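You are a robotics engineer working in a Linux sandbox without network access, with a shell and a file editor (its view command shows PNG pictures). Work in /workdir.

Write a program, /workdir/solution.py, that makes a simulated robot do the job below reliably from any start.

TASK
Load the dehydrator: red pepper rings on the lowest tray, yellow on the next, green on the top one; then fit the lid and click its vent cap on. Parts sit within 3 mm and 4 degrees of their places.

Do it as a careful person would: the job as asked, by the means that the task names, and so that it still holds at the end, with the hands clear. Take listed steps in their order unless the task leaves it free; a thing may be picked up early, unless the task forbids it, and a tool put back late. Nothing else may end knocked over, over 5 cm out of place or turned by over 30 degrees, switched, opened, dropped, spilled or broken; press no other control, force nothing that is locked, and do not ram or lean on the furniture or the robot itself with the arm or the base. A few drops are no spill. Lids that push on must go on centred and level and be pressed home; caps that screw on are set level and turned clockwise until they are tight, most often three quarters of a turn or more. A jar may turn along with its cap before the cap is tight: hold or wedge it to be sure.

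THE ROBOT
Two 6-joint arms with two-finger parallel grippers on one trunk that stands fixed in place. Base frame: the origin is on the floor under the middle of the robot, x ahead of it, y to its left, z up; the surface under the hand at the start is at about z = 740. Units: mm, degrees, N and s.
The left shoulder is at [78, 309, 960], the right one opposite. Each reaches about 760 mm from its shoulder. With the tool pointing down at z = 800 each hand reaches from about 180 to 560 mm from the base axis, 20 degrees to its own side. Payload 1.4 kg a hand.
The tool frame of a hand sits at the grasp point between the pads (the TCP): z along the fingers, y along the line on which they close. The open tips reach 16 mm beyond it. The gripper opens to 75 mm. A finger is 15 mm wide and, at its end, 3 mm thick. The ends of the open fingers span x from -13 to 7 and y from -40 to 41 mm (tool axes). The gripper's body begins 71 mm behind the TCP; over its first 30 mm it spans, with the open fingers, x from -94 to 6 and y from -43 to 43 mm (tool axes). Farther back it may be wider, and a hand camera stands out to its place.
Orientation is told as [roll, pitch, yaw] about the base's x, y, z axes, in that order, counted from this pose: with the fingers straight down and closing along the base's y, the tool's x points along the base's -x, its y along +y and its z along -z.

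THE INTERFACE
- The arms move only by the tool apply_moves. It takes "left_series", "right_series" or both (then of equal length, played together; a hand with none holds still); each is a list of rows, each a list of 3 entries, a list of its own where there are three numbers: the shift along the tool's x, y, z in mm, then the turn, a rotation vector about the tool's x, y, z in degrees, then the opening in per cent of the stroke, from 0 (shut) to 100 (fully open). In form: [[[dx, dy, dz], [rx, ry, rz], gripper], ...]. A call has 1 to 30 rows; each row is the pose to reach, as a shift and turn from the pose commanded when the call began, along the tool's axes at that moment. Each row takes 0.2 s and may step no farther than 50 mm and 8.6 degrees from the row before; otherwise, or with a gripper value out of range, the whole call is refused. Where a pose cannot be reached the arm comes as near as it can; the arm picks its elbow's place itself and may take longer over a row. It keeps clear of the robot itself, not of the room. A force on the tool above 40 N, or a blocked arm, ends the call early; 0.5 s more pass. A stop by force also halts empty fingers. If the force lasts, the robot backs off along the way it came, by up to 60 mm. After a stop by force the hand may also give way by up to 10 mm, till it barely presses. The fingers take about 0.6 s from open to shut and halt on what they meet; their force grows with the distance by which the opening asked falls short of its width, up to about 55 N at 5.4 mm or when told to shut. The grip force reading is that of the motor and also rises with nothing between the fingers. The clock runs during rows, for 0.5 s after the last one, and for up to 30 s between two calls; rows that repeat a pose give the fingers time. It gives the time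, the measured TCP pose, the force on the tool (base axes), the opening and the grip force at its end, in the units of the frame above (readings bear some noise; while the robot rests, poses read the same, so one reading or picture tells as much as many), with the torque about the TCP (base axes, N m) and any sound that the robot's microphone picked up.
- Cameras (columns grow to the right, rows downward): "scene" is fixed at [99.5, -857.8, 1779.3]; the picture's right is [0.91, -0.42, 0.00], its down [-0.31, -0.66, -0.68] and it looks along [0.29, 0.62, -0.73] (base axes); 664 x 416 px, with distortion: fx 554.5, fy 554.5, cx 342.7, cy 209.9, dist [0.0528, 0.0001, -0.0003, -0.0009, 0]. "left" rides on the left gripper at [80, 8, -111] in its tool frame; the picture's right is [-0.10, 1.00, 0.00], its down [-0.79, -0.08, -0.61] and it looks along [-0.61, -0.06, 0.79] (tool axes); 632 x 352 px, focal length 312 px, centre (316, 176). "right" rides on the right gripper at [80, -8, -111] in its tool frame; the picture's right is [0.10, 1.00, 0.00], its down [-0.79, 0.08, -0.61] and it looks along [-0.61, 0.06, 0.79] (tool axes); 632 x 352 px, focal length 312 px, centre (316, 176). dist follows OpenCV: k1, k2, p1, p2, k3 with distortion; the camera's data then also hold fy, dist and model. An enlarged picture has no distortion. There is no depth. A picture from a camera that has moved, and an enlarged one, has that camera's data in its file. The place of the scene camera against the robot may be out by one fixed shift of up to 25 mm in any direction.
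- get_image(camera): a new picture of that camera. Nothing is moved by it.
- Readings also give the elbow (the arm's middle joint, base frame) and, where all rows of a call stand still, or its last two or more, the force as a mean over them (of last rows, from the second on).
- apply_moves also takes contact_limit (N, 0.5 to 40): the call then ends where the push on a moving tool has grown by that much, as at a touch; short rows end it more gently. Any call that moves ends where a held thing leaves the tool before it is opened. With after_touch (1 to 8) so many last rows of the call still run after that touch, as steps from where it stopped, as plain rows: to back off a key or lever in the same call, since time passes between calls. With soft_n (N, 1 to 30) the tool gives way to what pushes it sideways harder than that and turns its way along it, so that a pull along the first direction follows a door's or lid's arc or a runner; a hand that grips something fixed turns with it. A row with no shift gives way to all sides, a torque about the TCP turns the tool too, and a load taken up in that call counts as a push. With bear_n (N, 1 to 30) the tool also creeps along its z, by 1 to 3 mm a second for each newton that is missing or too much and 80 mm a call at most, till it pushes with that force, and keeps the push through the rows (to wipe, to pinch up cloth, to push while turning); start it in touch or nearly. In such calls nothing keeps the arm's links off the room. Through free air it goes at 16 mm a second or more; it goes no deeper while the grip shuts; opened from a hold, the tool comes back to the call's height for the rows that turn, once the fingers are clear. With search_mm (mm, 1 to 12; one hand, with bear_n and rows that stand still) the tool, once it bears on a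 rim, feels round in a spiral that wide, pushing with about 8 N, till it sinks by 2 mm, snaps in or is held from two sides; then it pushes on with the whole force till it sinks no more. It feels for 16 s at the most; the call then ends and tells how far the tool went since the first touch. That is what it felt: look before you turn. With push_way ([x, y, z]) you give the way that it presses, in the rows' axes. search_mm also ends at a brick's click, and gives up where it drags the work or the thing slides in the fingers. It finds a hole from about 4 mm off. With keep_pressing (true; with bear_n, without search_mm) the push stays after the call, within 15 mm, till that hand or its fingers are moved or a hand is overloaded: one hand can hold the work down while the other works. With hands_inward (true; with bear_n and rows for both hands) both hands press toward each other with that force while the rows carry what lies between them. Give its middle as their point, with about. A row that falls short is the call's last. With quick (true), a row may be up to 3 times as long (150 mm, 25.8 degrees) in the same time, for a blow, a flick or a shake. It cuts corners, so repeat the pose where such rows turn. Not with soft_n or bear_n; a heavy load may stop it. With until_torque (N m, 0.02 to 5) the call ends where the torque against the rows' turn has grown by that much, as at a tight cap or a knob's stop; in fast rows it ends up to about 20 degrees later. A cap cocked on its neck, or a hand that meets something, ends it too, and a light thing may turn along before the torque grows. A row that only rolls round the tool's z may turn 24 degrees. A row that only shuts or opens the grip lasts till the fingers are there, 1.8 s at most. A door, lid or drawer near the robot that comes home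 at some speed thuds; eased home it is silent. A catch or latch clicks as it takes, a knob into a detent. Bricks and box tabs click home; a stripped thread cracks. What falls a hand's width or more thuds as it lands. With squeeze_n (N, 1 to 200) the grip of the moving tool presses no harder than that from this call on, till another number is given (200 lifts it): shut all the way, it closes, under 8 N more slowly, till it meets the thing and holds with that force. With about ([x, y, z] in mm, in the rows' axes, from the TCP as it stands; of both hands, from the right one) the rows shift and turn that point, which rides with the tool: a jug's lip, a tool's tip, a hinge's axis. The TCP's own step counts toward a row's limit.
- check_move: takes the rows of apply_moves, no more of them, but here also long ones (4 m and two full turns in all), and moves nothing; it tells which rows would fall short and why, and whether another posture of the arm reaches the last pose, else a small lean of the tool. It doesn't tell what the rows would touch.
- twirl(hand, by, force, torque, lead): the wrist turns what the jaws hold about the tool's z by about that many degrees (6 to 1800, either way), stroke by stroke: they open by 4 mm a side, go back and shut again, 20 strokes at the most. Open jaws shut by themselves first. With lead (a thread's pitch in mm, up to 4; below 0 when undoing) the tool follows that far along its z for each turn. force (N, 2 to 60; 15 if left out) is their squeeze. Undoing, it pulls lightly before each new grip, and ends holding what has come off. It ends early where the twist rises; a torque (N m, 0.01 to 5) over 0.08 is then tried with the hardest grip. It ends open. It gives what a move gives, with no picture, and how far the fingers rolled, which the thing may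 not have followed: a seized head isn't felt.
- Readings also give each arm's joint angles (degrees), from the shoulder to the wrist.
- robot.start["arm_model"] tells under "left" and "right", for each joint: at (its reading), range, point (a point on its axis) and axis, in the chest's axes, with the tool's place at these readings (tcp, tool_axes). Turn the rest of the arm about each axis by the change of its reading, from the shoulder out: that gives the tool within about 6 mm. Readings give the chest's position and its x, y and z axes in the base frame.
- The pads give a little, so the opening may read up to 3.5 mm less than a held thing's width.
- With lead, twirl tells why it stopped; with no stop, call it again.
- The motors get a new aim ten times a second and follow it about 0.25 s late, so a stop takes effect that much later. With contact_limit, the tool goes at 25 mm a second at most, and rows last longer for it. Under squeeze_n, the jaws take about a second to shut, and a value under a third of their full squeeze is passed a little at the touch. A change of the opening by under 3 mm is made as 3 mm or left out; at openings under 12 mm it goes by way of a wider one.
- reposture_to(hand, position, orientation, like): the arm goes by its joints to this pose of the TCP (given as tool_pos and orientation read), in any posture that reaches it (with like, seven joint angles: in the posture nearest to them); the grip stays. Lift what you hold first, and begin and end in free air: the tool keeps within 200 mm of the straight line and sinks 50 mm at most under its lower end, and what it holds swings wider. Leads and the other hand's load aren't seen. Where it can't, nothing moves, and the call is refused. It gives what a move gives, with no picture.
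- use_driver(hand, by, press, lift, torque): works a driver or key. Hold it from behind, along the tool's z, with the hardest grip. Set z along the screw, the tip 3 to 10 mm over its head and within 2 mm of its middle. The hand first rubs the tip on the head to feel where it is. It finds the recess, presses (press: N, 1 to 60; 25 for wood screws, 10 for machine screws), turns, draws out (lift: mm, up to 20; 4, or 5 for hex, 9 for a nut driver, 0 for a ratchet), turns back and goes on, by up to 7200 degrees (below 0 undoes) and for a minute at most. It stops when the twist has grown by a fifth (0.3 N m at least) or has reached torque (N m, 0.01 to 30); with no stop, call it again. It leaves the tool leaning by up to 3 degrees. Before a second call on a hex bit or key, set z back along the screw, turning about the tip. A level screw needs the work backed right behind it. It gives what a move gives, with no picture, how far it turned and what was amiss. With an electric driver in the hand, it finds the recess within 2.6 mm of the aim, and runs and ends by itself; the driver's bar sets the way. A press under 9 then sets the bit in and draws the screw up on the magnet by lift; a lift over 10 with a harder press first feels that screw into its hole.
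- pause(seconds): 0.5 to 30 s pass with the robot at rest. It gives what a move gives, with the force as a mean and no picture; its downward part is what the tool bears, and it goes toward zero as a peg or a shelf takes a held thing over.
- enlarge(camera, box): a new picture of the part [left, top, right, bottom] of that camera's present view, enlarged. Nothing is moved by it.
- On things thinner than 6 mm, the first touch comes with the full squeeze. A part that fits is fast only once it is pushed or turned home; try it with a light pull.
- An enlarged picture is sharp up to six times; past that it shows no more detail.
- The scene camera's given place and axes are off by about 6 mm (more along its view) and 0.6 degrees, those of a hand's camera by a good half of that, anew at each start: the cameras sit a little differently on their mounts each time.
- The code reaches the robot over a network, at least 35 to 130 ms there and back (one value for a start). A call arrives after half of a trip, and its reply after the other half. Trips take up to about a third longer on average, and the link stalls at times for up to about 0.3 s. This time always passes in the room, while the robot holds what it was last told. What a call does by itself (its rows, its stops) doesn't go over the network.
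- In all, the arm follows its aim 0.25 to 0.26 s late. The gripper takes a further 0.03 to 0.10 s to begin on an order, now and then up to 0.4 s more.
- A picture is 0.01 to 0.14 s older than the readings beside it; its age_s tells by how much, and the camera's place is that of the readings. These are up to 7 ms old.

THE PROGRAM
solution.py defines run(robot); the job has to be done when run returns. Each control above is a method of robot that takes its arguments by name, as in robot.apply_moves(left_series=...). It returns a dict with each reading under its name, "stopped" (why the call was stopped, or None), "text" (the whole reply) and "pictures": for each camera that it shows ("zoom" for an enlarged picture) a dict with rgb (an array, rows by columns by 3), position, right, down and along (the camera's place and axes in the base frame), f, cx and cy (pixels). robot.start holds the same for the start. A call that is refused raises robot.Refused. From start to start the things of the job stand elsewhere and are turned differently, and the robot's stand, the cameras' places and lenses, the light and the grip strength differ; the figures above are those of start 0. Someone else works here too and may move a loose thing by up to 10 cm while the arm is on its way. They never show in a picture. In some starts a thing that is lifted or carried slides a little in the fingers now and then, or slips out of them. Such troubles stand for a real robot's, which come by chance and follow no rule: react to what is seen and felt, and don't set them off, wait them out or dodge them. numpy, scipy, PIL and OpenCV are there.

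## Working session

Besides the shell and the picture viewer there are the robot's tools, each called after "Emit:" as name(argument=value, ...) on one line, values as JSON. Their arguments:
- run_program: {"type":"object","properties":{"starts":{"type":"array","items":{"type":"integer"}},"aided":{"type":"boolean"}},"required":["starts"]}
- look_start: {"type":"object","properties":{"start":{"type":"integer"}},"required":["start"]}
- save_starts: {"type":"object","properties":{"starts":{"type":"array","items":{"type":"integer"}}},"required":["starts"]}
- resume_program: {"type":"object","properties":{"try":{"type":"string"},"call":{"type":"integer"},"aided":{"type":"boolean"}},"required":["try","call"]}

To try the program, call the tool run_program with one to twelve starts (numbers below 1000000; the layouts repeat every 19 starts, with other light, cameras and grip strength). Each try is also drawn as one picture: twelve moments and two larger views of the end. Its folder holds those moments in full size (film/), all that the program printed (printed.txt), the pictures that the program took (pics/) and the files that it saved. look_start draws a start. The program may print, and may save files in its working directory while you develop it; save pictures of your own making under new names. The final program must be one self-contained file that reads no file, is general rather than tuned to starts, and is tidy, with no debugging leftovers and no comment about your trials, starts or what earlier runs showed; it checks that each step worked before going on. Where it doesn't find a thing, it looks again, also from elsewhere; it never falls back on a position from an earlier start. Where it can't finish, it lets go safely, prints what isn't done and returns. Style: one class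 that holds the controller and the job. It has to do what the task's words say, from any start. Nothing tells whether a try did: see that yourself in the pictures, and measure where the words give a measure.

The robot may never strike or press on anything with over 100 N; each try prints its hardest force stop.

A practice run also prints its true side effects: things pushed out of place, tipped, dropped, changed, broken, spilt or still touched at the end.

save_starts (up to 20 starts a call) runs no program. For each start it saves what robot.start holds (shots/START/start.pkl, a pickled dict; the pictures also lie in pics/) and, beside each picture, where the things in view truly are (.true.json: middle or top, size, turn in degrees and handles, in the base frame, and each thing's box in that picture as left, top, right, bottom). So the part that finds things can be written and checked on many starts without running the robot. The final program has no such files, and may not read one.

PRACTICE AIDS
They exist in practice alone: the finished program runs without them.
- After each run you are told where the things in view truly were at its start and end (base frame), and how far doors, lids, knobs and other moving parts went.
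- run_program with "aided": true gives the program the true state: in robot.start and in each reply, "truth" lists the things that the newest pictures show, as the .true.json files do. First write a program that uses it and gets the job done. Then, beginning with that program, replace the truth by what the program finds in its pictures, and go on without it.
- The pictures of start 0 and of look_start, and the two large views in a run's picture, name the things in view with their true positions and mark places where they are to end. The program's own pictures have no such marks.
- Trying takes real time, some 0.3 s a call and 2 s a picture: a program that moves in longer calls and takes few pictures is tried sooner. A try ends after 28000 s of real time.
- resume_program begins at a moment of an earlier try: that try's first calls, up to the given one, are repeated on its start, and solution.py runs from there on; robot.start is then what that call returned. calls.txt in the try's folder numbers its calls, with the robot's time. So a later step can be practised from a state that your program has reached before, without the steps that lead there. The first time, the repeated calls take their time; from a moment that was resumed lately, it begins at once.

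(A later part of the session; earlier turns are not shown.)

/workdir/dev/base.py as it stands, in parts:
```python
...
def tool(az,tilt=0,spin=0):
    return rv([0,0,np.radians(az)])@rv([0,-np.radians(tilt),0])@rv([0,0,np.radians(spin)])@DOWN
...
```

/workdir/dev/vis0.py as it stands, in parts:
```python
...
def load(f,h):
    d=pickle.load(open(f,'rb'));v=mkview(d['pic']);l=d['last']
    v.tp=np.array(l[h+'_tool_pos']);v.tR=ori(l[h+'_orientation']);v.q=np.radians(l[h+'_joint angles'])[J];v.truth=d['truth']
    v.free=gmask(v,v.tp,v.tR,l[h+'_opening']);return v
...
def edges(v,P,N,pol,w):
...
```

View /workdir/dev/m1.png

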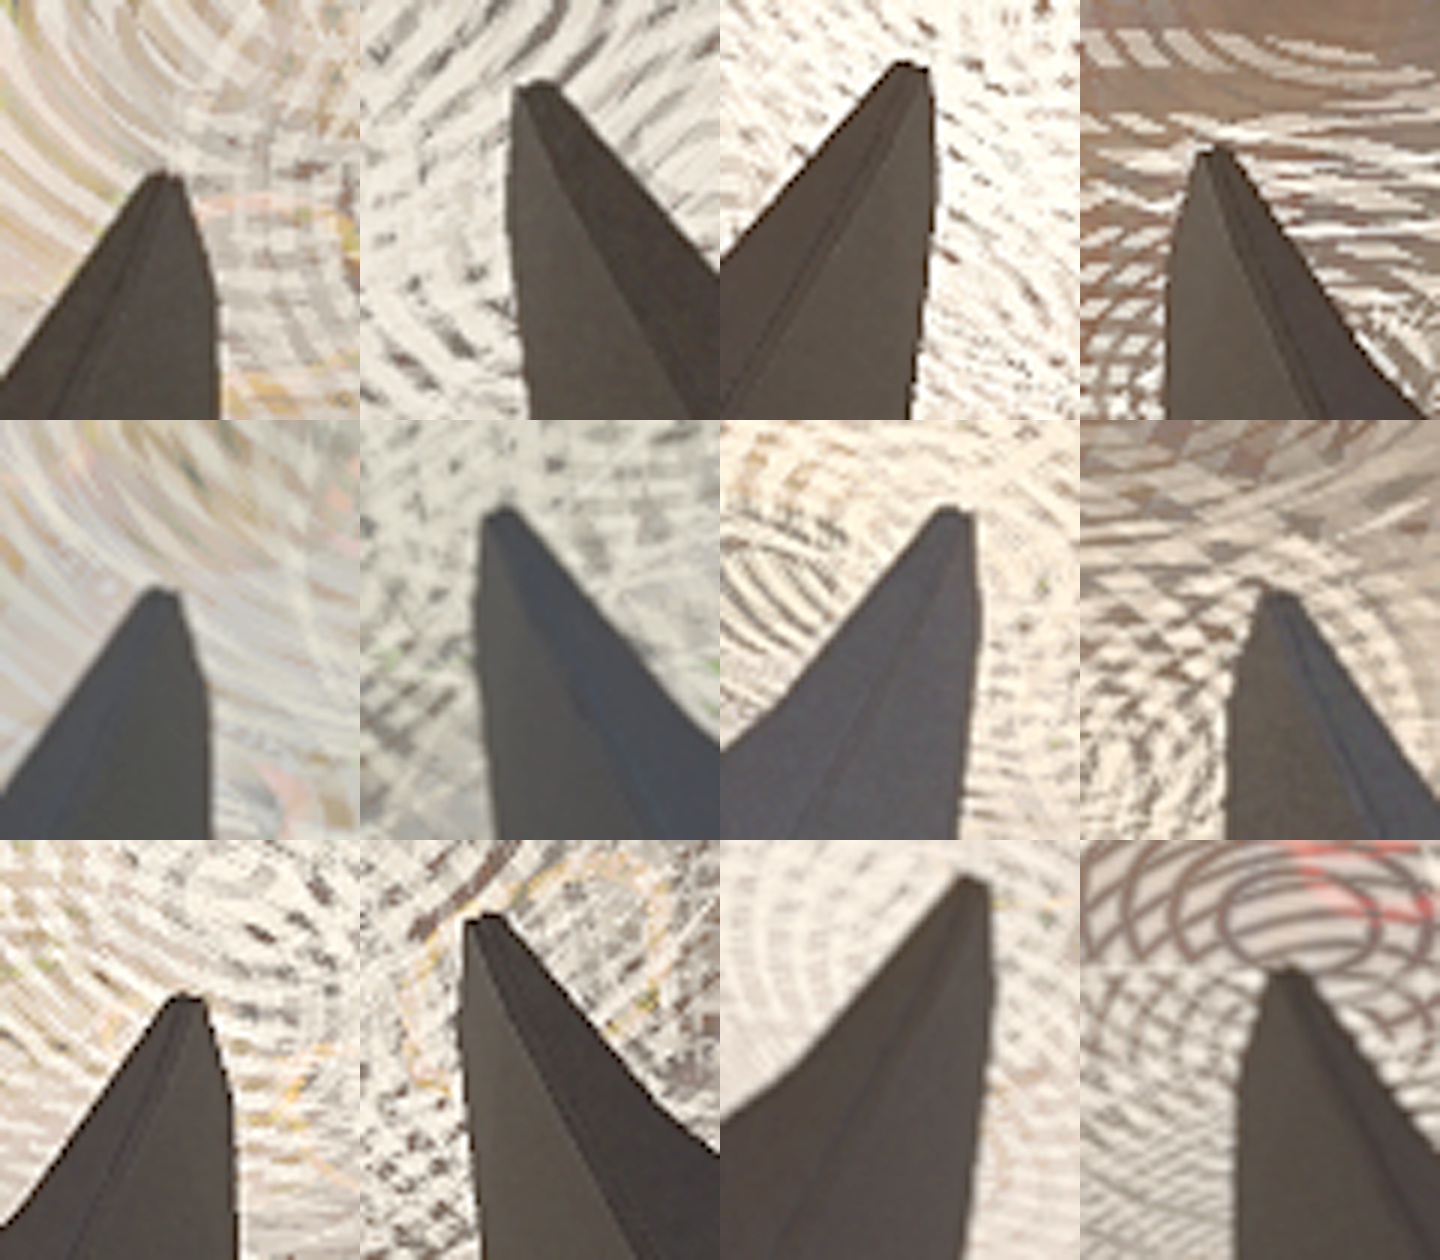

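```bash
mkdir -p /workdir/src; cd /workdir/src; cat > a_head.py <<'E'
"""Loads a food dehydrator: three trays of pepper rings, the lid and its vent cap.

Lengths are in mm and angles in radians. A pose is a position and a rotation matrix in the robot's
base frame; the position of a thing is the middle of its top. "True" poses and joint angles are the
readings corrected by the calibration that the program makes from its own pictures.
"""
import itertools
from types import SimpleNamespace as Record

import cv2
import numpy as np
from scipy.optimize import least_squares
from scipy.spatial.transform import Rotation

DEG = np.pi / 180
UP = np.array([0.0, 0.0, 1.0])
DOWN = np.diag([-1.0, 1.0, -1.0])

# The arms. Joints: turn, shoulder, elbow bend, wrist pitch, wrist side tilt, roll.
SHOULDER_OUT, SHOULDER_Z, UPPER_ARM, FOREARM, WRIST_LINK = 20.0, 960.0, 264.0, 252.24, 74.0
WRIST_TO_TCP = np.array([44.0, 0.0, 166.3])
JOINT_LOW = np.array([-140, -85, 8, -250, -85, -116]) * DEG
JOINT_HIGH = np.array([140, 115, 158, -80, 85, 116]) * DEG
BACKLASH = np.array([0.15, 0.07, 0.02, 0.04, 0.1, 0.14]) * DEG
FRICTION_BAND = np.array([[-0.3, -1.1, -1.0, -0.7, -0.4, -0.8], [0.3, 1.7, 1.0, 0.7, 0.4, 0.8]]) * DEG
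STROKE = 75.0

# The things.
TABLE_Z, BOARD_Z = 740.0, 750.0
COLOURS = ('red', 'yellow', 'green')
COUNT = dict(base=1, tray=3, red=4, yellow=4, green=4, lid=1, cap=1)
HEIGHT = dict(base=62.0, tray=34.0, red=16.0, yellow=16.0, green=16.0, lid=39.0, cap=18.0)
RADIUS = dict(base=106.0, tray=100.0, red=28.0, yellow=28.0, green=28.0, lid=100.0, cap=22.0)
TRAY_PITCH, GRID_DEPTH, RING_PLACE = 26.0, 30.1, 55.0

# Circular edges as (radius, height, side): side is +1 where the bright side is the outer one.
RIM = [(100.1, 0, -1), (96.85, 0, 1)]
CIRCLES = dict(
    base=RIM + [(12 + 9 * k + 4 * j, -8.8, 2 * j - 1) for k in range(9) for j in (0, 1)],
    tray=RIM + [(17.1, -7.7, -1), (12.85, -7.7, 1)]
    + [(27 + 10.5 * k + 1.13 * j, -GRID_DEPTH, -j) for k in range(6) for j in (-1, 1)],
    lid=[(17.2, 0, -1), (12.9, 0, 1), (100, -29, -1)],
    cap=[(21.0, 0, 0)])


class DehydratorJob:
    """The controller of both arms, and the job."""

E
cat > b_kin.py <<'E'
    # ---------------------------------------------------------------- geometry

    @staticmethod
    def turn(axis, angle):
        """Rotation matrices about a coordinate axis (0, 1 or 2), for any array of angles."""
        angle = np.asarray(angle, float)
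        i, j = (axis + 1) % 3, (axis + 2) % 3
        rot = np.zeros(angle.shape + (3, 3))
        rot[..., axis, axis] = 1
        rot[..., i, i] = rot[..., j, j] = np.cos(angle)
        rot[..., j, i] = np.sin(angle)
        rot[..., i, j] = -np.sin(angle)
        return rot

    @staticmethod
    def matrix(vector):
        return Rotation.from_rotvec(vector).as_matrix()

    @staticmethod
    def vector(rot):
        return Rotation.from_matrix(rot).as_rotvec()

    @staticmethod
    def wrap(angle, period=2 * np.pi):
        return (angle + period / 2) % period - period / 2

    @staticmethod
    def gap(a, b):
        """Distance in plan view."""
        return np.linalg.norm(np.asarray(a)[..., :2] - np.asarray(b)[..., :2], axis=-1)

    @staticmethod
    def heading(vector):
        return np.arctan2(vector[..., 1], vector[..., 0])

    @staticmethod
    def lean(rot):
        return np.arccos(np.clip(rot[2, 2], -1, 1))

    def level(self, rot):
        """The rotation that is left when the lean is taken out."""
        return self.turn(2, np.arctan2(rot[1, 0] - rot[0, 1], rot[0, 0] + rot[1, 1]))

    def tool_axes(self, heading, tilt):
        """The fingers point down, leaning by tilt toward heading, and close across it."""
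        return self.turn(2, heading) @ self.turn(1, -np.asarray(tilt)) @ DOWN

    def forward(self, arm, q):
        """Tool poses for joint angles."""
        fore, pitch = q[..., 1] + q[..., 2], q[..., 1:4].sum(-1)
        out = SHOULDER_OUT + UPPER_ARM * np.sin(q[..., 1]) + FOREARM * np.sin(fore) - WRIST_LINK * np.sin(pitch)
        z = SHOULDER_Z + UPPER_ARM * np.cos(q[..., 1]) + FOREARM * np.cos(fore) - WRIST_LINK * np.cos(pitch)
        wrist = arm.axis + np.stack([out * np.cos(q[..., 0]), out * np.sin(q[..., 0]), z], -1)
        rot = self.turn(2, q[..., 0]) @ self.turn(1, pitch) @ self.turn(0, q[..., 4]) @ self.turn(2, q[..., 5]) @ DOWN
        return wrist + rot @ WRIST_TO_TCP, rot

    def inverse(self, arm, pos, rot):
        """Joint angles for tool poses; a pose out of reach gets a straight elbow."""
        wrist = pos - rot @ WRIST_TO_TCP - arm.axis
        turn = self.heading(wrist)
        m = self.turn(2, -turn) @ rot @ DOWN
        pitch = np.arctan2(m[..., 0, 2], m[..., 2, 2])
        out = np.hypot(wrist[..., 0], wrist[..., 1]) + WRIST_LINK * np.sin(pitch) - SHOULDER_OUT
        up = wrist[..., 2] + WRIST_LINK * np.cos(pitch) - SHOULDER_Z
        bend = np.arccos(np.clip((out ** 2 + up ** 2 - UPPER_ARM ** 2 - FOREARM ** 2) / (2 * UPPER_ARM * FOREARM), -1, 1))
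        shoulder = np.arctan2(out, up) - np.arctan2(FOREARM * np.sin(bend), UPPER_ARM + FOREARM * np.cos(bend))
        side, roll = -np.arcsin(np.clip(m[..., 1, 2], -1, 1)), np.arctan2(m[..., 1, 0], m[..., 1, 1])
        return np.stack([turn, shoulder, bend, pitch - shoulder - bend, side, roll], -1)

E
cat > /workdir/dev/k1.py <<'E'
import sys,pickle,glob,numpy as np
src=''.join(open(f'/workdir/src/{n}.py').read() for n in('a_head','b_kin'));exec(src)
np.set_printoptions(precision=3,suppress=True,linewidth=170)
j=DehydratorJob()
for h,y in(('left',300),('right',-300)):
    arm=Record(axis=np.array([60,y,0.]));E=[];Q=[]
    for s in(18,5,0):
        for l in pickle.load(open(f'/workdir/runs/007_start{s}/log.pkl','rb')):
            l=l['last'];p=np.array(l[h+'_tool_pos']);R=Rotation.from_euler('xyz',l[h+'_orientation'],degrees=True).as_matrix()@DOWN
            q=j.inverse(arm,p,R);a,B=j.forward(arm,q);assert abs(a-p).max()<1e-6 and abs(B-R).max()<1e-9
            r=np.array(l[h+'_joint angles'])[[0,1,3,4,5,6]]*([-1,1,1,1,1,-1] if h=='left' else [1,1,1,1,-1,1])
            E.append(q/DEG-r)
    print(np.mean(E,0),np.std(E,0))
E
python3 /workdir/dev/k1.py
```

```text
[  -0.004    0.003  -13.765 -166.237  -90.001   -5.865] [ 0.036  0.045  0.059  0.053  0.043 68.633]
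[  -0.       0.01   -13.768 -166.243   89.987   13.265] [ 0.035  0.052  0.076  0.06   0.038 39.17 ]
```

```bash
cd /workdir/src; cat > c_see.py <<'E'
    # ---------------------------------------------------------------- pictures

    def look(self, arm, at=None, radius=0.0):
        """A picture of the hand's camera, enlarged about a point if one is given."""
        box = None if at is None else self.zoom_box(arm, at, radius)
        reply = self.robot.enlarge(camera=arm.name, box=box) if box else self.robot.get_image(camera=arm.name)
        self.read(reply)
        return self.view_of(arm, reply['pictures']['zoom' if box else arm.name])

    def zoom_box(self, arm, at, radius):
        view = self.place_camera(Record(arm=arm, q=arm.q, slack=arm.slack, **vars(arm.camera)))
        height, width = arm.camera.shape
        around = np.linspace(0, 2 * np.pi, 16)
        pixels = self.project(view, at + radius * np.c_[np.cos(around), np.sin(around), 0 * around])
        size = np.array([width, height]) * max(1 / 6, (np.ptp(pixels, axis=0) / (width, height)).max())
        if size[0] > 0.85 * width:
            return None
        corner = np.clip((pixels.min(0) + pixels.max(0) - size) / 2, 0, (width, height) - size)
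        return [int(v) for v in (*corner, *(corner + size))]

    def lens(self, arm, picture):
        """A camera's data, with its place told in the tool's frame."""
        pos, rot = self.forward(arm, arm.q)
        left, _, right = np.linalg.svd(np.array([picture['right'], picture['down'], picture['along']]).T)
        return Record(mount=rot.T @ (picture['position'] - pos), axes=rot.T @ left @ right, f=picture['f'],
                      centre=np.array([picture['cx'], picture['cy']]) - 0.5, shape=picture['rgb'].shape[:2])

    def view_of(self, arm, picture):
        view = Record(arm=arm, q=arm.q, slack=arm.slack, opening=arm.opening, **vars(self.lens(arm, picture)))
        view.rgb = cv2.GaussianBlur(picture['rgb'].astype('f4'), (0, 0), 0.7) * arm.white
        view.grey = view.rgb.mean(2)
        self.place_camera(view)
        view.free = np.ones(view.shape, 'f4')
        for part in self.gripper_parts(view.opening, 2.0 if arm.sights else 6.0):
            cv2.fillConvexPoly(view.free, cv2.convexHull(self.project(view, view.tcp + part @ view.tool.T).astype('i4')), 0)
        return view

    def place_camera(self, view, errors=None):
        """Gives the view the true poses of its tool and camera."""
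        errors = view.arm.errors if errors is None else errors
        view.tcp, view.tool = self.forward(view.arm, view.q + errors[:6] - BACKLASH * view.slack)
        view.pos = view.tcp + view.tool @ (view.mount + errors[6:9])
        view.rot = view.tool @ self.matrix(errors[9:12]) @ view.axes
        return view

    @staticmethod
    def gripper_parts(opening, margin):
        """Corner points, in the tool's frame, of convex pieces that cover the gripper."""
        half = opening / 2
        parts = [[(x, y, z) for x in (-94, 6 + margin) for y in (-half - 30, half + 30) for z in (margin - 71, -100)]]
        cuts = [(16 + margin, -6, 3), (-10, -22, 6), (-35, -48, 13), (-68, -94, 35)]
        for side, upper in itertools.product((-1, 1), range(3)):
            parts.append([(x, side * y, z) for z, back, thick in cuts[upper:upper + 2]
                          for x in (back - margin, 6 + margin) for y in (half - margin, half + thick + margin)])
        return [np.array(part, float) for part in parts]

    @staticmethod
    def project(view, points):
        local = (points - view.pos) @ view.rot
        return local[..., :2] / np.maximum(local[..., 2:], 5) * view.f + view.centre

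    @staticmethod
    def sample(image, pixels):
        grid = pixels.reshape(-1, pixels.shape[-2], 2).astype('f4')
        return cv2.remap(image, grid, None, cv2.INTER_LINEAR).reshape(pixels.shape[:-1] + image.shape[2:])

    def plan_view(self, view, image, centre, half, step):
        """The picture as seen from above at the height of centre, and which of its cells are in sight."""
        line = np.arange(-half, half + step / 2, step)
        cells = centre + np.stack([*np.meshgrid(line, line), np.zeros((len(line),) * 2)], -1)
        pixels = np.clip(self.project(view, cells), -99, 9999)
        return self.sample(image, pixels), self.sample(view.free, pixels) > 0.99, cells

    # ---------------------------------------------------------------- fitting outlines to pictures

    def outline(self, kind):
        """Edge points of a thing as rows of position, outward normal and bright side (0: either)."""
        rows = []
        for radius, z, side in CIRCLES[kind]:
            angle = np.linspace(0, 2 * np.pi, int(np.clip(1.5 * radius, 40, 120)), endpoint=False)
            normal = np.c_[np.cos(angle), np.sin(angle), 0 * angle]
            rows.append(np.c_[radius * normal + z * UP, normal, side + 0 * angle])
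        return np.vstack(rows)

    def in_sight(self, view, thing, points):
        """Which edge points are not behind the thing's own wall or hub."""
        eye = (view.pos - thing.pos) @ thing.rot
        seen = np.ones(len(points), bool)
        if thing.kind in ('base', 'tray'):
            at_rim = points[:, :2] - points[:, 2:3] / (eye[2] - points[:, 2:3]) * (eye[:2] - points[:, :2])
            seen &= (np.hypot(*at_rim.T) < 95) | (points[:, 2] > -1)
        if thing.kind == 'tray':
            for z in (-8, -16, -24):
                at_hub = points[:, :2] + (z - points[:, 2:3]) / (eye[2] - points[:, 2:3]) * (eye[:2] - points[:, :2])
                seen &= (np.hypot(*at_hub.T) > 19) | (points[:, 2] > -9)
        return points[seen]

    def slope(self, view, pixels, across, side):
        """How strongly the picture changes across an edge, in the sense that the edge should have."""
        if side.any():
            return (self.sample(view.grey, pixels + 0.6 * across) - self.sample(view.grey, pixels - 0.6 * across)) * side
        ahead, behind = self.sample(view.rgb, pixels + 0.6 * across), self.sample(view.rgb, pixels - 0.6 * across)
        return 130 * np.linalg.norm((ahead - behind) / (ahead + behind + 50), axis=-1)

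    def edge_frame(self, view, pos, rot, points):
        """Pixels of edge points, unit vectors across the edges, and pixels per mm along these."""
        place = pos[..., None, :] + points[:, :3] @ np.swapaxes(rot, -1, -2)
        normal = points[:, 3:6] @ np.swapaxes(rot, -1, -2)
        pixels = self.project(view, place)
        across = (self.project(view, place + np.cross(normal, rot[..., None, :, 2])) - pixels)[..., ::-1] * (1, -1)
        across /= np.linalg.norm(across, axis=-1, keepdims=True) + 1e-9
        scale = ((self.project(view, place + normal) - pixels) * across).sum(-1)
        return pixels, across * np.sign(scale)[..., None], abs(scale)

    def find_edges(self, view, thing, points, reach):
        """The best edge within reach (mm) of each point; tells which were in view and which were found."""
        pixels, across, scale = self.edge_frame(view, thing.pos, thing.rot, points)
        window = np.maximum(reach * scale, 1.5)[:, None]
        steps = np.linspace(-1, 1, 2 * int(np.clip(2 * window.max(), 4, 30)) + 1) * (window + 0.5)
        line = np.clip(pixels[:, None] + steps[..., None] * across[:, None], -99, 9999)
        slope = self.slope(view, line, across[:, None], points[:, 6:])
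        seen = self.sample(view.free, line).min(1) > 0.99
        best = np.clip((slope * np.exp(-0.5 * (steps / window) ** 2)).argmax(1), 1, steps.shape[1] - 2)
        row = np.arange(len(points))
        before, peak, after = (slope[row, best + k] for k in (-1, 0, 1))
        curve = np.minimum(before - 2 * peak + after, -1e-6)
        shift = steps[row, best] + np.clip(0.5 * (before - after) / curve, -1, 1) * (steps[:, 1] - steps[:, 0])
        return pixels + shift[:, None] * across, across, seen, seen & (peak > 1.5) & (curve < -1e-5)

    def best_pose(self, view, thing, shifts, turns, within=np.inf):
        """The thing moved by that shift and turn (of two equally long lists) which meets the most edges."""
        points = self.in_sight(view, thing, self.outlines[thing.kind])
        points = points[np.hypot(points[:, 0], points[:, 1]) < within]
        points = points[::1 + len(points) // 250]
        pos, rot = thing.pos + shifts, self.matrix(turns) @ thing.rot
        pixels, across, _ = self.edge_frame(view, pos, rot, points)
        pixels = np.clip(pixels, -99, 9999)
        best = (np.tanh(self.slope(view, pixels, across, points[:, 6]) / 20) * self.sample(view.free, pixels)).sum(1).argmax()
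        return Record(kind=thing.kind, pos=pos[best], rot=rot[best])

    def fit(self, view, start, reaches, prior=None, spread=(30, 10 * DEG)):
        """Fits a thing's outline to the picture, keeping its height and lean near the prior's by spread.

        The result tells the share of the edge points in view that fit, and the share in view."""
        prior = prior or start
        thing = Record(kind=start.kind, pos=start.pos, rot=start.rot, match=0.0, shown=0.0)
        stiffness = np.diag(1 / np.array([50, 50, spread[0], spread[1], spread[1], 1]) ** 2)
        for reach in reaches:
            points = self.in_sight(view, thing, self.outlines[thing.kind])
            found, across, seen, good = self.find_edges(view, thing, points, reach)
            if good.sum() < 15:
                thing.match = 0.0
                return thing
            found, across, local = found[good], across[good], points[good, :3]
            pixel = max(1.0, view.f / view.arm.camera.f) ** 0.5
            for _ in range(4):
                lever = local @ thing.rot.T
                pixels = self.project(view, thing.pos + lever)
                miss = ((pixels - found) * across).sum(1)
                moves = np.stack([((self.project(view, thing.pos + lever + 0.1 * axis) - pixels) * across).sum(1) * 10
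                                  for axis in np.eye(3)], 1)
                moves = np.c_[moves, np.cross(lever, moves)]
                noise = max(1.5 * np.median(abs(miss)), 0.3 * pixel)
                weight = min(1.0, 30 / len(miss)) / (noise ** 2 + miss ** 2)
                offset = np.r_[thing.pos - prior.pos, self.vector(thing.rot @ prior.rot.T)]
                step = -np.linalg.solve(moves.T @ (moves * weight[:, None]) + stiffness,
                                        moves.T @ (weight * miss) + stiffness @ offset)
                thing.pos, thing.rot = thing.pos + step[:3], self.matrix(step[3:]) @ thing.rot
            thing.match, thing.shown = (abs(miss) < 0.7 * pixel).sum() / seen.sum(), seen.mean()
        return thing

    @staticmethod
    def peaks(score, count, apart):
        score = score.copy()
        for _ in range(count):
            row, column = np.unravel_index(score.argmax(), score.shape)
            yield row, column, score[row, column]
            cv2.circle(score, (int(column), int(row)), int(apart), -1e9, -1)

    def round_centres(self, view, centre, half, inner, outer, count):
        """Places about which the edges between two radii run in circles."""
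        step = 1.0 if outer < 30 else 1.5
        plan, seen, cells = self.plan_view(view, view.grey, centre, half + outer, step)
        plan = np.log(cv2.GaussianBlur(plan, (0, 0), 0.7) + 25)
        edge = cv2.Sobel(plan, -1, 1, 0) + 1j * cv2.Sobel(plan, -1, 0, 1)
        edge = edge ** 2 / (abs(edge) ** 2 + 0.04) * cv2.erode(seen.astype('u1'), np.ones((5, 5)))
        line = np.arange(-int(outer / step), int(outer / step) + 1) * step
        ray = line[None] + 1j * line[:, None]
        kernel = ray ** 2 / (abs(ray) + 0.1) ** 3 * (abs(ray) >= inner) * (abs(ray) <= outer)
        score = cv2.filter2D(edge.real, -1, kernel.real) + cv2.filter2D(edge.imag, -1, kernel.imag)
        score[self.gap(cells, centre) > half] = -1e9
        return [cells[row, column] for row, column, _ in self.peaks(score, count, 2 * outer / 3 / step)]

    def find_base(self, view, centre, half):
        """The base by the rings on its deck; works with a camera that is not yet calibrated."""
        steps = np.array(list(itertools.product(np.linspace(-1, 1, 9), repeat=3)))
        for middle in self.round_centres(view, centre - 8.8 * UP, half, 9, 60, 3):
            shifts = (middle - view.pos) * steps[:, :1] * 0.1
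            turns = np.c_[steps[:, 1:] * 8 * DEG, 0 * steps[:, 0]]
            guess = self.best_pose(view, Record(kind='base', pos=middle + 8.8 * UP, rot=np.eye(3)), shifts, turns)
            base = self.fit(view, guess, (3, 3, 2, 1.5))
            if base.match > 0.7 and base.shown > 0.4:
                return base
        return None

E
cat > /workdir/dev/off.py <<'E'
import sys,pickle,glob,json,time,numpy as np
from PIL import Image
np.set_printoptions(precision=2,suppress=True,linewidth=170)
def build(names):
    g={};exec(compile(''.join(open(f'/workdir/src/{n}.py').read() for n in names),'core','exec'),g);return g
E
cat > /workdir/dev/k2.py <<'E'
from off import *
globals().update(build(('a_head','b_kin','c_see')))
j=DehydratorJob();j.outlines={k:j.outline(k) for k in CIRCLES}
def mk(h,last,pic):
    arm=Record(name=h,axis=np.array([60,300 if h=='left' else -300,0.]),errors=np.zeros(12),slack=np.zeros(6),white=np.ones(3,'f4'),sights=[],opening=last[h+'_opening'])
    arm.q=j.inverse(arm,np.array(last[h+'_tool_pos']),Rotation.from_euler('xyz',last[h+'_orientation'],degrees=True).as_matrix()@DOWN)
    arm.camera=j.lens(arm,pic);return j.view_of(arm,pic)
D={}
for s in(18,5,0):
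    log=pickle.load(open(f'../runs/007_start{s}/log.pkl','rb'))
    for h in('left','right'):
        o=[];bad=[];L=[l for l in log if l['h']==h];t=time.time()
        for f in sorted(glob.glob(f'../runs/007_start{s}/v_{h}_*.pkl')):
            d=pickle.load(open(f,'rb'));v=mk(h,d['last'],d['pic'])
            k=[i for i,l in enumerate(L) if np.allclose(l['last'][h+'_tool_pos'],d['last'][h+'_tool_pos'])][0]
            if k: v.slack=np.sign(v.q-mk(h,L[k-1]['last'],d['pic']).q);j.place_camera(v)
            b=j.find_base(v,np.array([460,270,802.]),220)
            if b is None: bad.append(f[-8:-4]);continue
            v.seen=(b.pos-v.pos)@v.rot;v.normal=b.rot[:,2]@v.rot;v.match=b.match;v.shown=b.shown;v.grey=v.rgb=v.free=None;o.append(v)
        print(s,h,len(o),bad,np.percentile([v.match for v in o],[0,10,50]),(time.time()-t)/len(o));D[s,h]=o
pickle.dump(D,open('bf2.pkl','wb'))
E
cd /workdir/dev; python3 k2.py
```

```text
18 left 29 ['t_00', '03_0', 't_04', 't_06', 't_07', '07_0', '07_2', 't_08', 't_11', '11_0', '11_2', 't_13', '15_0', '15_2', 't_17', 't_18', 't_21', 't_26', 't_27', '27_2', 't_30', 't_31', '31_0', 't_33', '35_0', '35_2', 't_36', 't_38', 't_39', '39_0', '39_2'] [0.78 0.88 0.99] 0.2849523610082166
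18 right 8 ['t_00', 't_01', 't_02', 't_03', '03_0', '03_2', 't_06', 't_07', '07_0', '07_2', 't_11', '11_0', '11_2', 't_14', '15_0', '15_2'] [0.87 0.94 0.99] 0.45246991515159607
5 left 31 ['t_03', '03_0', '03_2', 't_04', 't_05', '11_0', 't_12', 't_14', 't_15', 't_18', 't_19', '19_0', '19_2', 't_21', 't_22', 't_25', 't_27', '27_0', 't_30', 't_31', '31_2', 't_33', 't_34', '35_0', 't_36', 't_37', 't_38', 't_39', '39_2'] [0.72 0.88 0.98] 0.27071572119189846
5 right 8 ['t_00', 't_04', 't_05', 't_06', 't_07', '07_0', '07_2', 't_08', 't_09', 't_10', 't_11', '11_0', '11_2', 't_12', 't_13', '15_0'] [0.93 0.95 0.99] 0.4622814953327179
0 left 29 ['t_00', 't_02', '03_0', '03_2', 't_04', 't_06', 't_10', 't_11', 't_13', 't_15', '15_0', '15_2', 't_16', 't_19', '19_0', '19_2', 't_20', 't_29', 't_30', 't_31', '31_0', '31_2', 't_34', 't_35', '35_0', '35_2', 't_36', 't_38', 't_39', '39_0', '39_2'] [0.86 0.98 0.99] 0.2898735424567913
0 right 6 ['t_00', 't_02', 't_03', '03_0', '03_2', 't_04', 't_06', 't_07', '07_0', '07_2', 't_08', 't_09', 't_10', 't_11', 't_13', 't_14', '15_0', '15_2'] [0.79 0.82 0.9 ] 0.6759241422017416
```

```bash
cd /workdir/dev; cat >> off.py <<'E'
import cv2
def draw(j,v,things,sc=1,crop=None):
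    im=cv2.resize(np.clip(255*(np.maximum(v.rgb,0)/255)**.7,0,255).astype('u1'),None,fx=sc,fy=sc,interpolation=cv2.INTER_CUBIC)
    m=cv2.resize(v.free,None,fx=sc,fy=sc)<.5;im[m,2]=np.minimum(im[m,2].astype(int)+50,255)
    for t in things:
        if t is None: continue
        if isinstance(t,np.ndarray): cv2.circle(im,tuple(((j.project(v,t)+.5)*sc).astype(int)),3,(255,0,255),-1);continue
        S=j.in_sight(v,t,j.outlines[t.kind])
        for p in j.project(v,t.pos+S[:,:3]@t.rot.T): cv2.circle(im,tuple(np.round((p+.5)*sc-.5).astype(int)),0,(0,255,255),-1)
        p=j.project(v,t.pos)*sc;cv2.putText(im,'%s %.2f %.2f'%(t.kind[0],getattr(t,'match',0),getattr(t,'shown',0)),(int(p[0])-20,int(p[1])),0,.35,(255,255,255))
    return im
def mont(ims,cols,name='/workdir/dev/m1.png'):
    h=max(i.shape[0] for i in ims);w=max(i.shape[1] for i in ims);rows=-(-len(ims)//cols);o=np.zeros((rows*h,cols*w,3),'u1')
    for k,i in enumerate(ims): o[k//cols*h:k//cols*h+i.shape[0],k%cols*w:k%cols*w+i.shape[1]]=i
    Image.fromarray(o).save(name)
E
sed -n '1,7p' k2.py > k3.py; cat >> k3.py <<'E'
ims=[]
for h,n in(('left','00'),('left','04'),('left','06'),('right','00'),('right','02'),('right','06')):
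    d=pickle.load(open(f'../runs/007_start18/v_{h}_{n}.pkl','rb'));v=mk(h,d['last'],d['pic'])
    C=j.round_centres(v,np.array([460,270,793.]),220,9,60,3);print(np.array(C))
    steps = np.array(list(itertools.product(np.linspace(-1, 1, 9), repeat=3)));middle=C[0]
    g=j.best_pose(v, Record(kind='base', pos=middle + 8.8 * UP, rot=np.eye(3)), (middle - v.pos) * steps[:, :1] * 0.1, np.c_[steps[:, 1:] * 8 * DEG, 0 * steps[:, 0]])
    b=j.fit(v,g,(3,3,2,1.5));print(g.pos,j.vector(g.rot)/DEG,b.pos,j.vector(b.rot)/DEG,b.match)
    ims.append(draw(j,v,C+[b]))
mont(ims,3)
E
python3 k3.py
```

```text
[[435.  272.  793. ]
 [501.  269.  793. ]
 [571.5 108.5 793. ]]
[433.17 268.4  807.4 ] [6. 4. 0.] [432.84 268.13 809.04] [ 7.83  4.98 -0.27] 0.32158590308370044
[[445.5 266.  793. ]
 [573.  104.  793. ]
 [424.5 299.  793. ]]
[443.15 262.65 808.88] [ 8. -6.  0.] [441.98 260.27 809.69] [ 8.36 -6.06  2.59] 0.3672182821118991
[[468.  279.5 793. ]
 [579.  111.5 793. ]
 [447.  216.5 793. ]]
[439.29 279.63 821.92] [ 0. -8.  0.] [440.47 280.21 819.2 ] [ 1.09 -8.09  3.61] 0.4390485629335976
[[550.5  86.  793. ]
 [360.   84.5 793. ]
 [498.  264.5 793. ]]
[558.28  90.98 794.24] [8. 2. 0.] [559.31  91.78 793.9 ] [ 8.17  1.76 -0.81] 0.19499568593615185
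[[460.5 300.5 793. ]
 [538.5  93.5 793. ]
 [556.5 459.5 793. ]]
[457.09 293.32 806.43] [4. 0. 0.] [449.59 286.45 812.  ] [ 2.92  0.53 -6.63] 0.4533029612756264
[[472.5 273.5 793. ]
 [361.5  92.  793. ]
 [388.5 303.5 793. ]]
[483.06 295.64 781.66] [-6. -4.  0.] [479.3  294.86 784.53] [-7.8  -2.24  0.02] 0.18487394957983194
```

View /workdir/dev/m1.png

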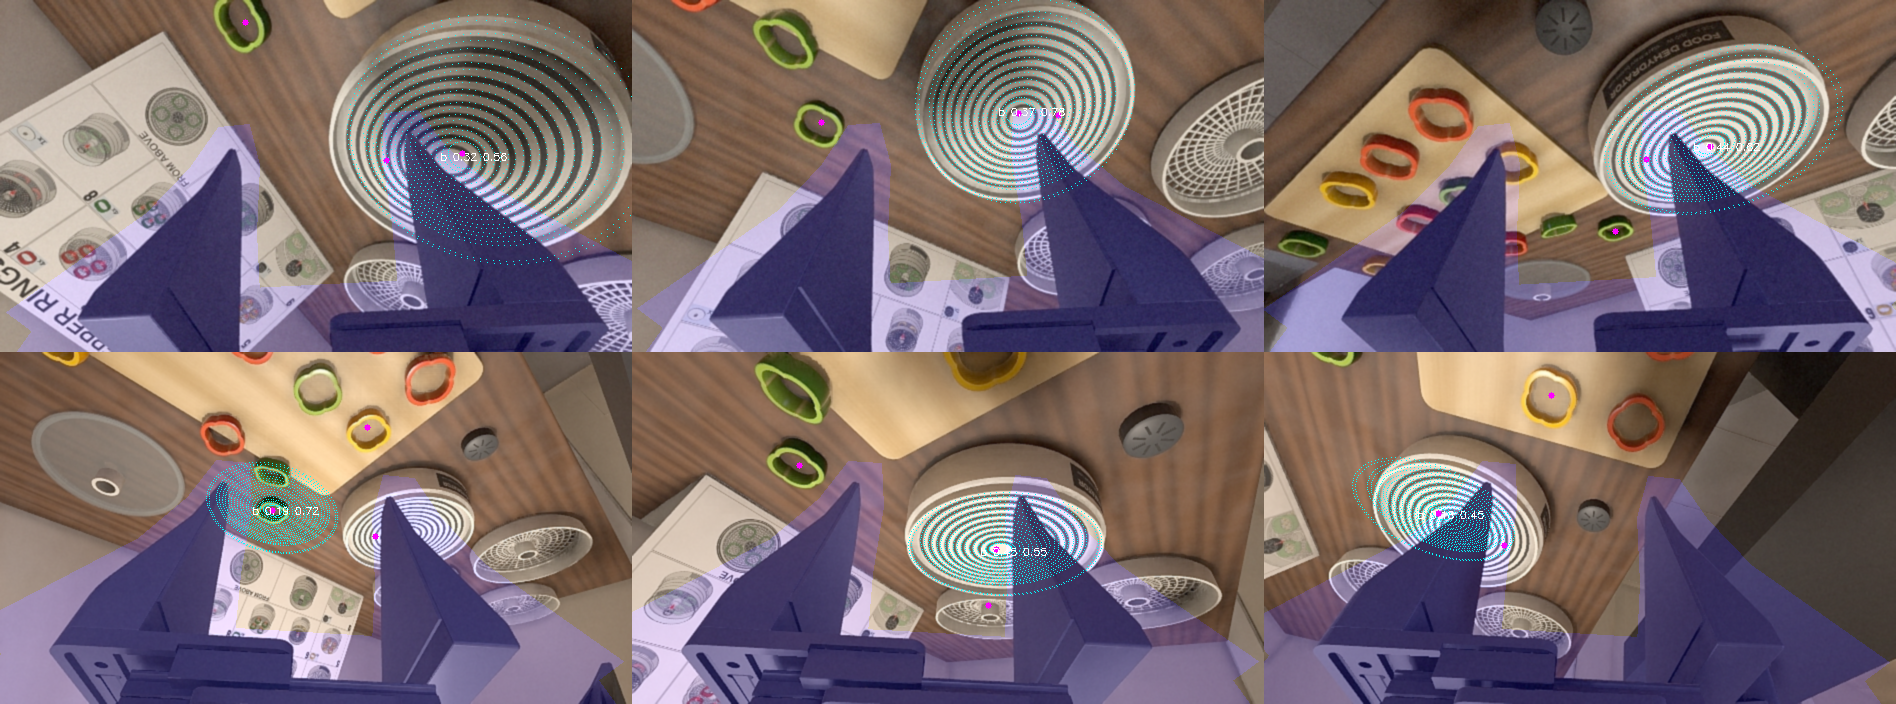

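```bash
cd /workdir/src; python3 - <<'E'
s=open('c_see.py').read()
i=s.index('    def find_base(')
s=s[:i]+'''    def follow_circles(self, view, middle):
        """Refines the middle and lean of the base's deck so that the edges on it run in circles."""
        rows, columns = np.nonzero(cv2.erode(view.free, np.ones((5, 5))))
        slope = np.stack([cv2.Scharr(view.grey, -1, *order)[rows, columns] for order in ((1, 0), (0, 1))], 1)
        pixels, strength = np.c_[columns, rows] - view.centre, np.linalg.norm(slope, axis=1) + 1e-6
        rays = np.c_[pixels, np.full(len(rows), view.f)] @ view.rot.T
        planes = np.c_[slope, -(slope * pixels).sum(1) / view.f] @ view.rot.T

        def spokes(x, chosen):
            centre, normal = middle + (x[0], x[1], 0), self.matrix([x[2], x[3], 0])[:, 2]
            depth = (centre - view.pos) @ normal / np.minimum(rays[chosen] @ normal, -1e-3)
            return view.pos + rays[chosen] * depth[:, None] - centre, np.cross(planes[chosen], normal)

        def misses(x, chosen):
            spoke, tangent = spokes(x, chosen)
            return (spoke * tangent).sum(1) / np.linalg.norm(spoke, axis=1) / np.linalg.norm(tangent, axis=1)

        x, strong = np.zeros(4), np.flatnonzero(strength > 100)
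        for tolerance in (0.3, 0.1, 0.04):
            near = strong[abs(np.linalg.norm(spokes(x, strong)[0], axis=1) - 48) < 36]
            if len(near) < 200:
                break
            near = near[strength[near] > np.median(strength[near])]
            x = least_squares(misses, x, args=(near[::1 + len(near) // 800],), loss='cauchy', f_scale=tolerance,
                              bounds=([-60, -60, -0.25, -0.25], [60, 60, 0.25, 0.25]), x_scale=[1, 1, 0.01, 0.01], max_nfev=15).x
        return middle + (x[0], x[1], 0), self.matrix([x[2], x[3], 0])

    def find_base(self, view, centre, half):
        """The base by the rings on its deck; works with a camera that is not yet calibrated."""
        for middle in self.round_centres(view, centre - 8.8 * UP, half, 24, 84, 3):
            middle, rot = self.follow_circles(view, middle)
            shifts = (middle - view.pos) * np.linspace(-0.2, 0.2, 61)[:, None]
            guess = self.best_pose(view, Record(kind='base', pos=middle + 8.8 * rot[:, 2], rot=rot), shifts, 0 * shifts)
            base = self.fit(view, guess, (3, 3, 2, 1.5))
            if base.match > 0.75 and base.shown > 0.4:
                return base
        return None

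'''
open('c_see.py','w').write(s)
E
cd ../dev; python3 k2.py; cat > k4.py <<'E'
from off import *
globals().update(build(('a_head','b_kin','c_see')))
j=DehydratorJob();D=pickle.load(open('bf2.pkl','rb'))
for (s,h),o in D.items():
    print('==',s,h,len(o))
    def res(x,u):
        r=[]
        for v in o:
            q=v.q+x[:6]*DEG-BACKLASH*v.slack*u[0]+u[1]*(x[15:21]*np.sin(v.q-o[0].q))*DEG-u[2]*x[21:27]*v.slack*DEG
            p,R=j.forward(v.arm,q);cp=p+R@(v.mount+x[6:9]);cR=R@j.matrix(x[9:12]*DEG)@v.axes
            r.append(np.r_[cp+cR@v.seen-x[12:15]-[450,250,802],np.cross(cR@v.normal,UP)[:2]/DEG*3])
        return np.array(r)
    sig=np.r_[[2.5]*6,[4]*3,[.35]*3,200,200,1,[2]*6,[.2]*6]
    for u in((0,0,0),(1,0,0),(1,0,1),(1,1,1)):
        x=least_squares(lambda x:np.r_[res(x,u).ravel()/.5,x/sig],np.zeros(27)).x
        print(u,res(x,u).std(0),abs(res(x,u)).max(0),x[:12],x[14:15])
    print('   lin',x[15:21],'back',x[21:]+BACKLASH/DEG)
E
python3 k4.py
```

```text
18 left 56 ['t_19', 't_31', '31_2', 't_39'] [0.75 0.89 0.99] 0.11839846628052848
18 right 17 ['t_00', 't_06', 't_07', 't_11', '11_0', '11_2', '15_0'] [0.79 0.89 0.98] 0.19477079896365895
5 left 41 ['t_04', 't_05', 't_06', '11_0', '11_2', 't_13', 't_14', '15_2', 't_19', '19_2', 't_26', 't_31', '31_0', 't_32', 't_33', 't_36', 't_39', '39_0', '39_2'] [0.75 0.85 0.98] 0.20923409810880336
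5 right 19 ['t_04', 't_05', '07_2', 't_10', 't_12'] [0.76 0.85 0.98] 0.16304236964175575
0 left 57 ['03_2', 't_16', '35_0'] [0.8  0.95 0.99] 0.09945126165423476
0 right 18 ['t_01', 't_02', 't_07', '07_0', 't_08', 't_13'] [0.81 0.85 0.94] 0.1431996292538113
== 18 left 56
(0, 0, 0) [0.84 1.23 0.98 0.65 0.43] [2.48 2.47 3.11 1.59 1.37] [-0.03  0.26  0.3   3.04 -0.41 -1.18 -2.21 -1.82  3.57  0.27 -0.25  0.03] [3.43]
(1, 0, 0) [0.73 0.94 0.8  0.55 0.34] [1.98 2.57 2.37 1.24 1.09] [-0.02  0.41  0.    3.13 -0.39 -1.14 -2.45 -1.93  4.32  0.29 -0.19  0.06] [3.28]
(1, 0, 1) [0.71 0.92 0.79 0.56 0.33] [1.75 2.74 2.27 1.2  1.11] [-0.02  0.42 -0.05  3.18 -0.4  -1.16 -2.46 -1.95  4.45  0.28 -0.2   0.06] [3.33]
(1, 1, 1) [0.7  0.68 0.76 0.58 0.3 ] [1.69 1.81 1.92 1.24 0.96] [-0.02  0.6  -0.55  3.51 -0.54 -1.15 -2.9  -1.97  5.81  0.26 -0.18  0.05] [3.42]
   lin [-0.8   0.12  0.17 -0.06  1.48 -0.02] back [0.14 0.09 0.02 0.06 0.05 0.17]
== 18 right 17
(0, 0, 0) [1.7  1.87 1.37 0.33 0.35] [3.48 5.51 2.72 0.65 0.98] [-0.04  0.91  0.68  0.4  -1.77  1.74  2.31  4.16 -9.59 -0.17 -0.18 -0.08] [0.74]
(1, 0, 0) [1.34 1.64 1.13 0.22 0.25] [2.86 4.64 3.16 0.58 0.54] [-0.04  1.02  0.56  0.33 -1.77  1.8   1.55  3.8  -8.69 -0.19 -0.13 -0.11] [0.01]
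(1, 0, 1) [1.25 1.57 1.17 0.22 0.23] [2.74 4.36 3.24 0.71 0.48] [-0.04  1.1   0.34  0.49 -1.76  1.8   1.66  3.77 -8.75 -0.18 -0.15 -0.1 ] [0.37]
(1, 1, 1) [0.73 1.41 1.15 0.18 0.25] [1.7  3.58 2.94 0.39 0.62] [-0.04  1.63 -0.95  1.22 -1.64  2.06  3.52  3.94 -7.9  -0.16 -0.05 -0.11] [1.59]
   lin [ 0.96  0.97  0.93  0.35 -3.36  0.35] back [ 0.18  0.03 -0.03  0.06  0.13  0.07]
== 5 left 41
(0, 0, 0) [1.23 1.07 1.11 0.57 0.69] [2.92 3.22 3.77 1.44 1.83] [ 0.02  0.63 -0.54 -1.26  2.39 -2.25  1.02  0.51 -1.95  0.23 -0.52  0.01] [3.29]
(1, 0, 0) [1.06 0.91 1.08 0.49 0.59] [2.64 1.98 3.93 1.11 1.5 ] [ 0.02  0.77 -0.85 -1.14  2.39 -2.23  0.76  0.2  -1.06  0.23 -0.48  0.03] [2.99]
(1, 0, 1) [0.99 0.82 1.11 0.5  0.54] [2.46 1.96 4.07 1.1  1.41] [ 0.02  0.71 -0.88 -1.04  2.39 -2.19  0.79  0.1  -0.7   0.22 -0.48  0.01] [3.05]
(1, 1, 1) [0.9  0.7  1.03 0.51 0.48] [2.4  1.92 3.13 1.14 1.55] [ 0.02  0.59 -1.22 -0.54  2.28 -2.    0.55 -0.03  2.37  0.2  -0.48  0.01] [2.3]
   lin [-0.53  0.54  0.44 -0.05  1.33  0.17] back [0.09 0.06 0.02 0.1  0.08 0.18]
== 5 right 19
(0, 0, 0) [1.5  1.81 2.13 0.81 0.6 ] [2.93 3.97 5.65 1.97 1.78] [ 0.05  1.14  1.51 -0.54 -0.12  4.26  2.94  1.41 -6.1   0.16 -0.25 -0.09] [-2.97]
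(1, 0, 0) [1.2  1.63 1.77 0.71 0.43] [2.67 3.23 4.85 1.93 1.33] [ 0.05  1.1   1.45 -0.48 -0.07  4.39  1.78  1.47 -5.76  0.14 -0.21 -0.09] [-2.65]
(1, 0, 1) [0.99 1.26 1.65 0.6  0.38] [2.84 2.58 3.97 1.6  0.97] [ 0.05  1.14  1.21 -0.3  -0.1   4.43  1.96  1.61 -5.4   0.13 -0.21 -0.11] [-2.36]
(1, 1, 1) [0.82 1.16 1.62 0.57 0.43] [2.33 2.29 3.89 1.62 1.02] [ 0.05 -0.21  1.45  0.44 -0.07  4.57  1.5   1.85 -0.51  0.17 -0.02 -0.11] [-0.78]
   lin [ 0.62  0.77  0.14 -0.46 -2.44 -0.24] back [ 0.12 -0.03 -0.15  0.1   0.12  0.13]
== 0 left 57
(0, 0, 0) [1.07 1.41 1.29 0.58 0.55] [4.28 4.4  4.64 1.43 1.97] [ 0.08  0.25  0.12  4.43  2.03 -3.08  2.22 -0.89 -3.88  0.1  -0.26 -0.04] [4.02]
(1, 0, 0) [0.94 0.92 1.13 0.52 0.49] [4.47 2.71 4.31 1.26 2.27] [ 0.08  0.53 -0.31  4.51  2.02 -3.    2.03 -0.96 -3.7   0.11 -0.2   0.02] [4.07]
(1, 0, 1) [0.95 0.85 1.11 0.5  0.49] [4.46 2.44 4.28 1.16 2.29] [ 0.08  0.6  -0.4   4.53  2.02 -2.99  1.98 -0.95 -3.61  0.1  -0.19  0.04] [4.]
(1, 1, 1) [0.95 0.75 1.02 0.51 0.4 ] [4.17 2.78 3.43 1.1  1.93] [ 0.08  0.18 -0.55  5.24  2.17 -3.    1.52 -0.84 -0.41  0.12 -0.07  0.04] [4.15]
   lin [-0.28  0.43  0.02 -0.54 -2.07 -0.01] back [0.16 0.09 0.   0.01 0.06 0.07]
== 0 right 18
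(0, 0, 0) [1.58 0.94 1.27 0.48 0.19] [4.91 1.8  2.76 0.95 0.56] [ 0.19 -0.02  1.16 -1.43 -0.82 -0.02 -2.03  0.67 -8.41  0.25  0.25 -0.02] [0.37]
(1, 0, 0) [1.54 1.03 0.95 0.37 0.29] [4.37 2.33 2.23 0.76 0.61] [ 0.19  0.59  0.58 -1.62 -0.73  0.14 -3.05  0.52 -8.81  0.19  0.42 -0.01] [-0.72]
(1, 0, 1) [1.3  0.82 0.99 0.48 0.38] [4.27 1.48 2.12 0.95 0.76] [ 0.19  0.57  0.65 -1.56 -0.89 -0.03 -2.79  0.48 -9.08  0.19  0.31 -0.01] [-0.53]
(1, 1, 1) [1.24 0.72 0.96 0.49 0.38] [3.85 1.4  2.41 0.9  0.71] [  0.19   0.6    0.98  -1.74  -0.8   -0.01  -2.79   0.71 -11.17   0.21   0.18  -0.02] [-0.03]
   lin [ 0.34 -0.34 -0.19  0.11  4.32  0.02] back [ 0.1   0.09 -0.   -0.01 -0.03  0.26]
```

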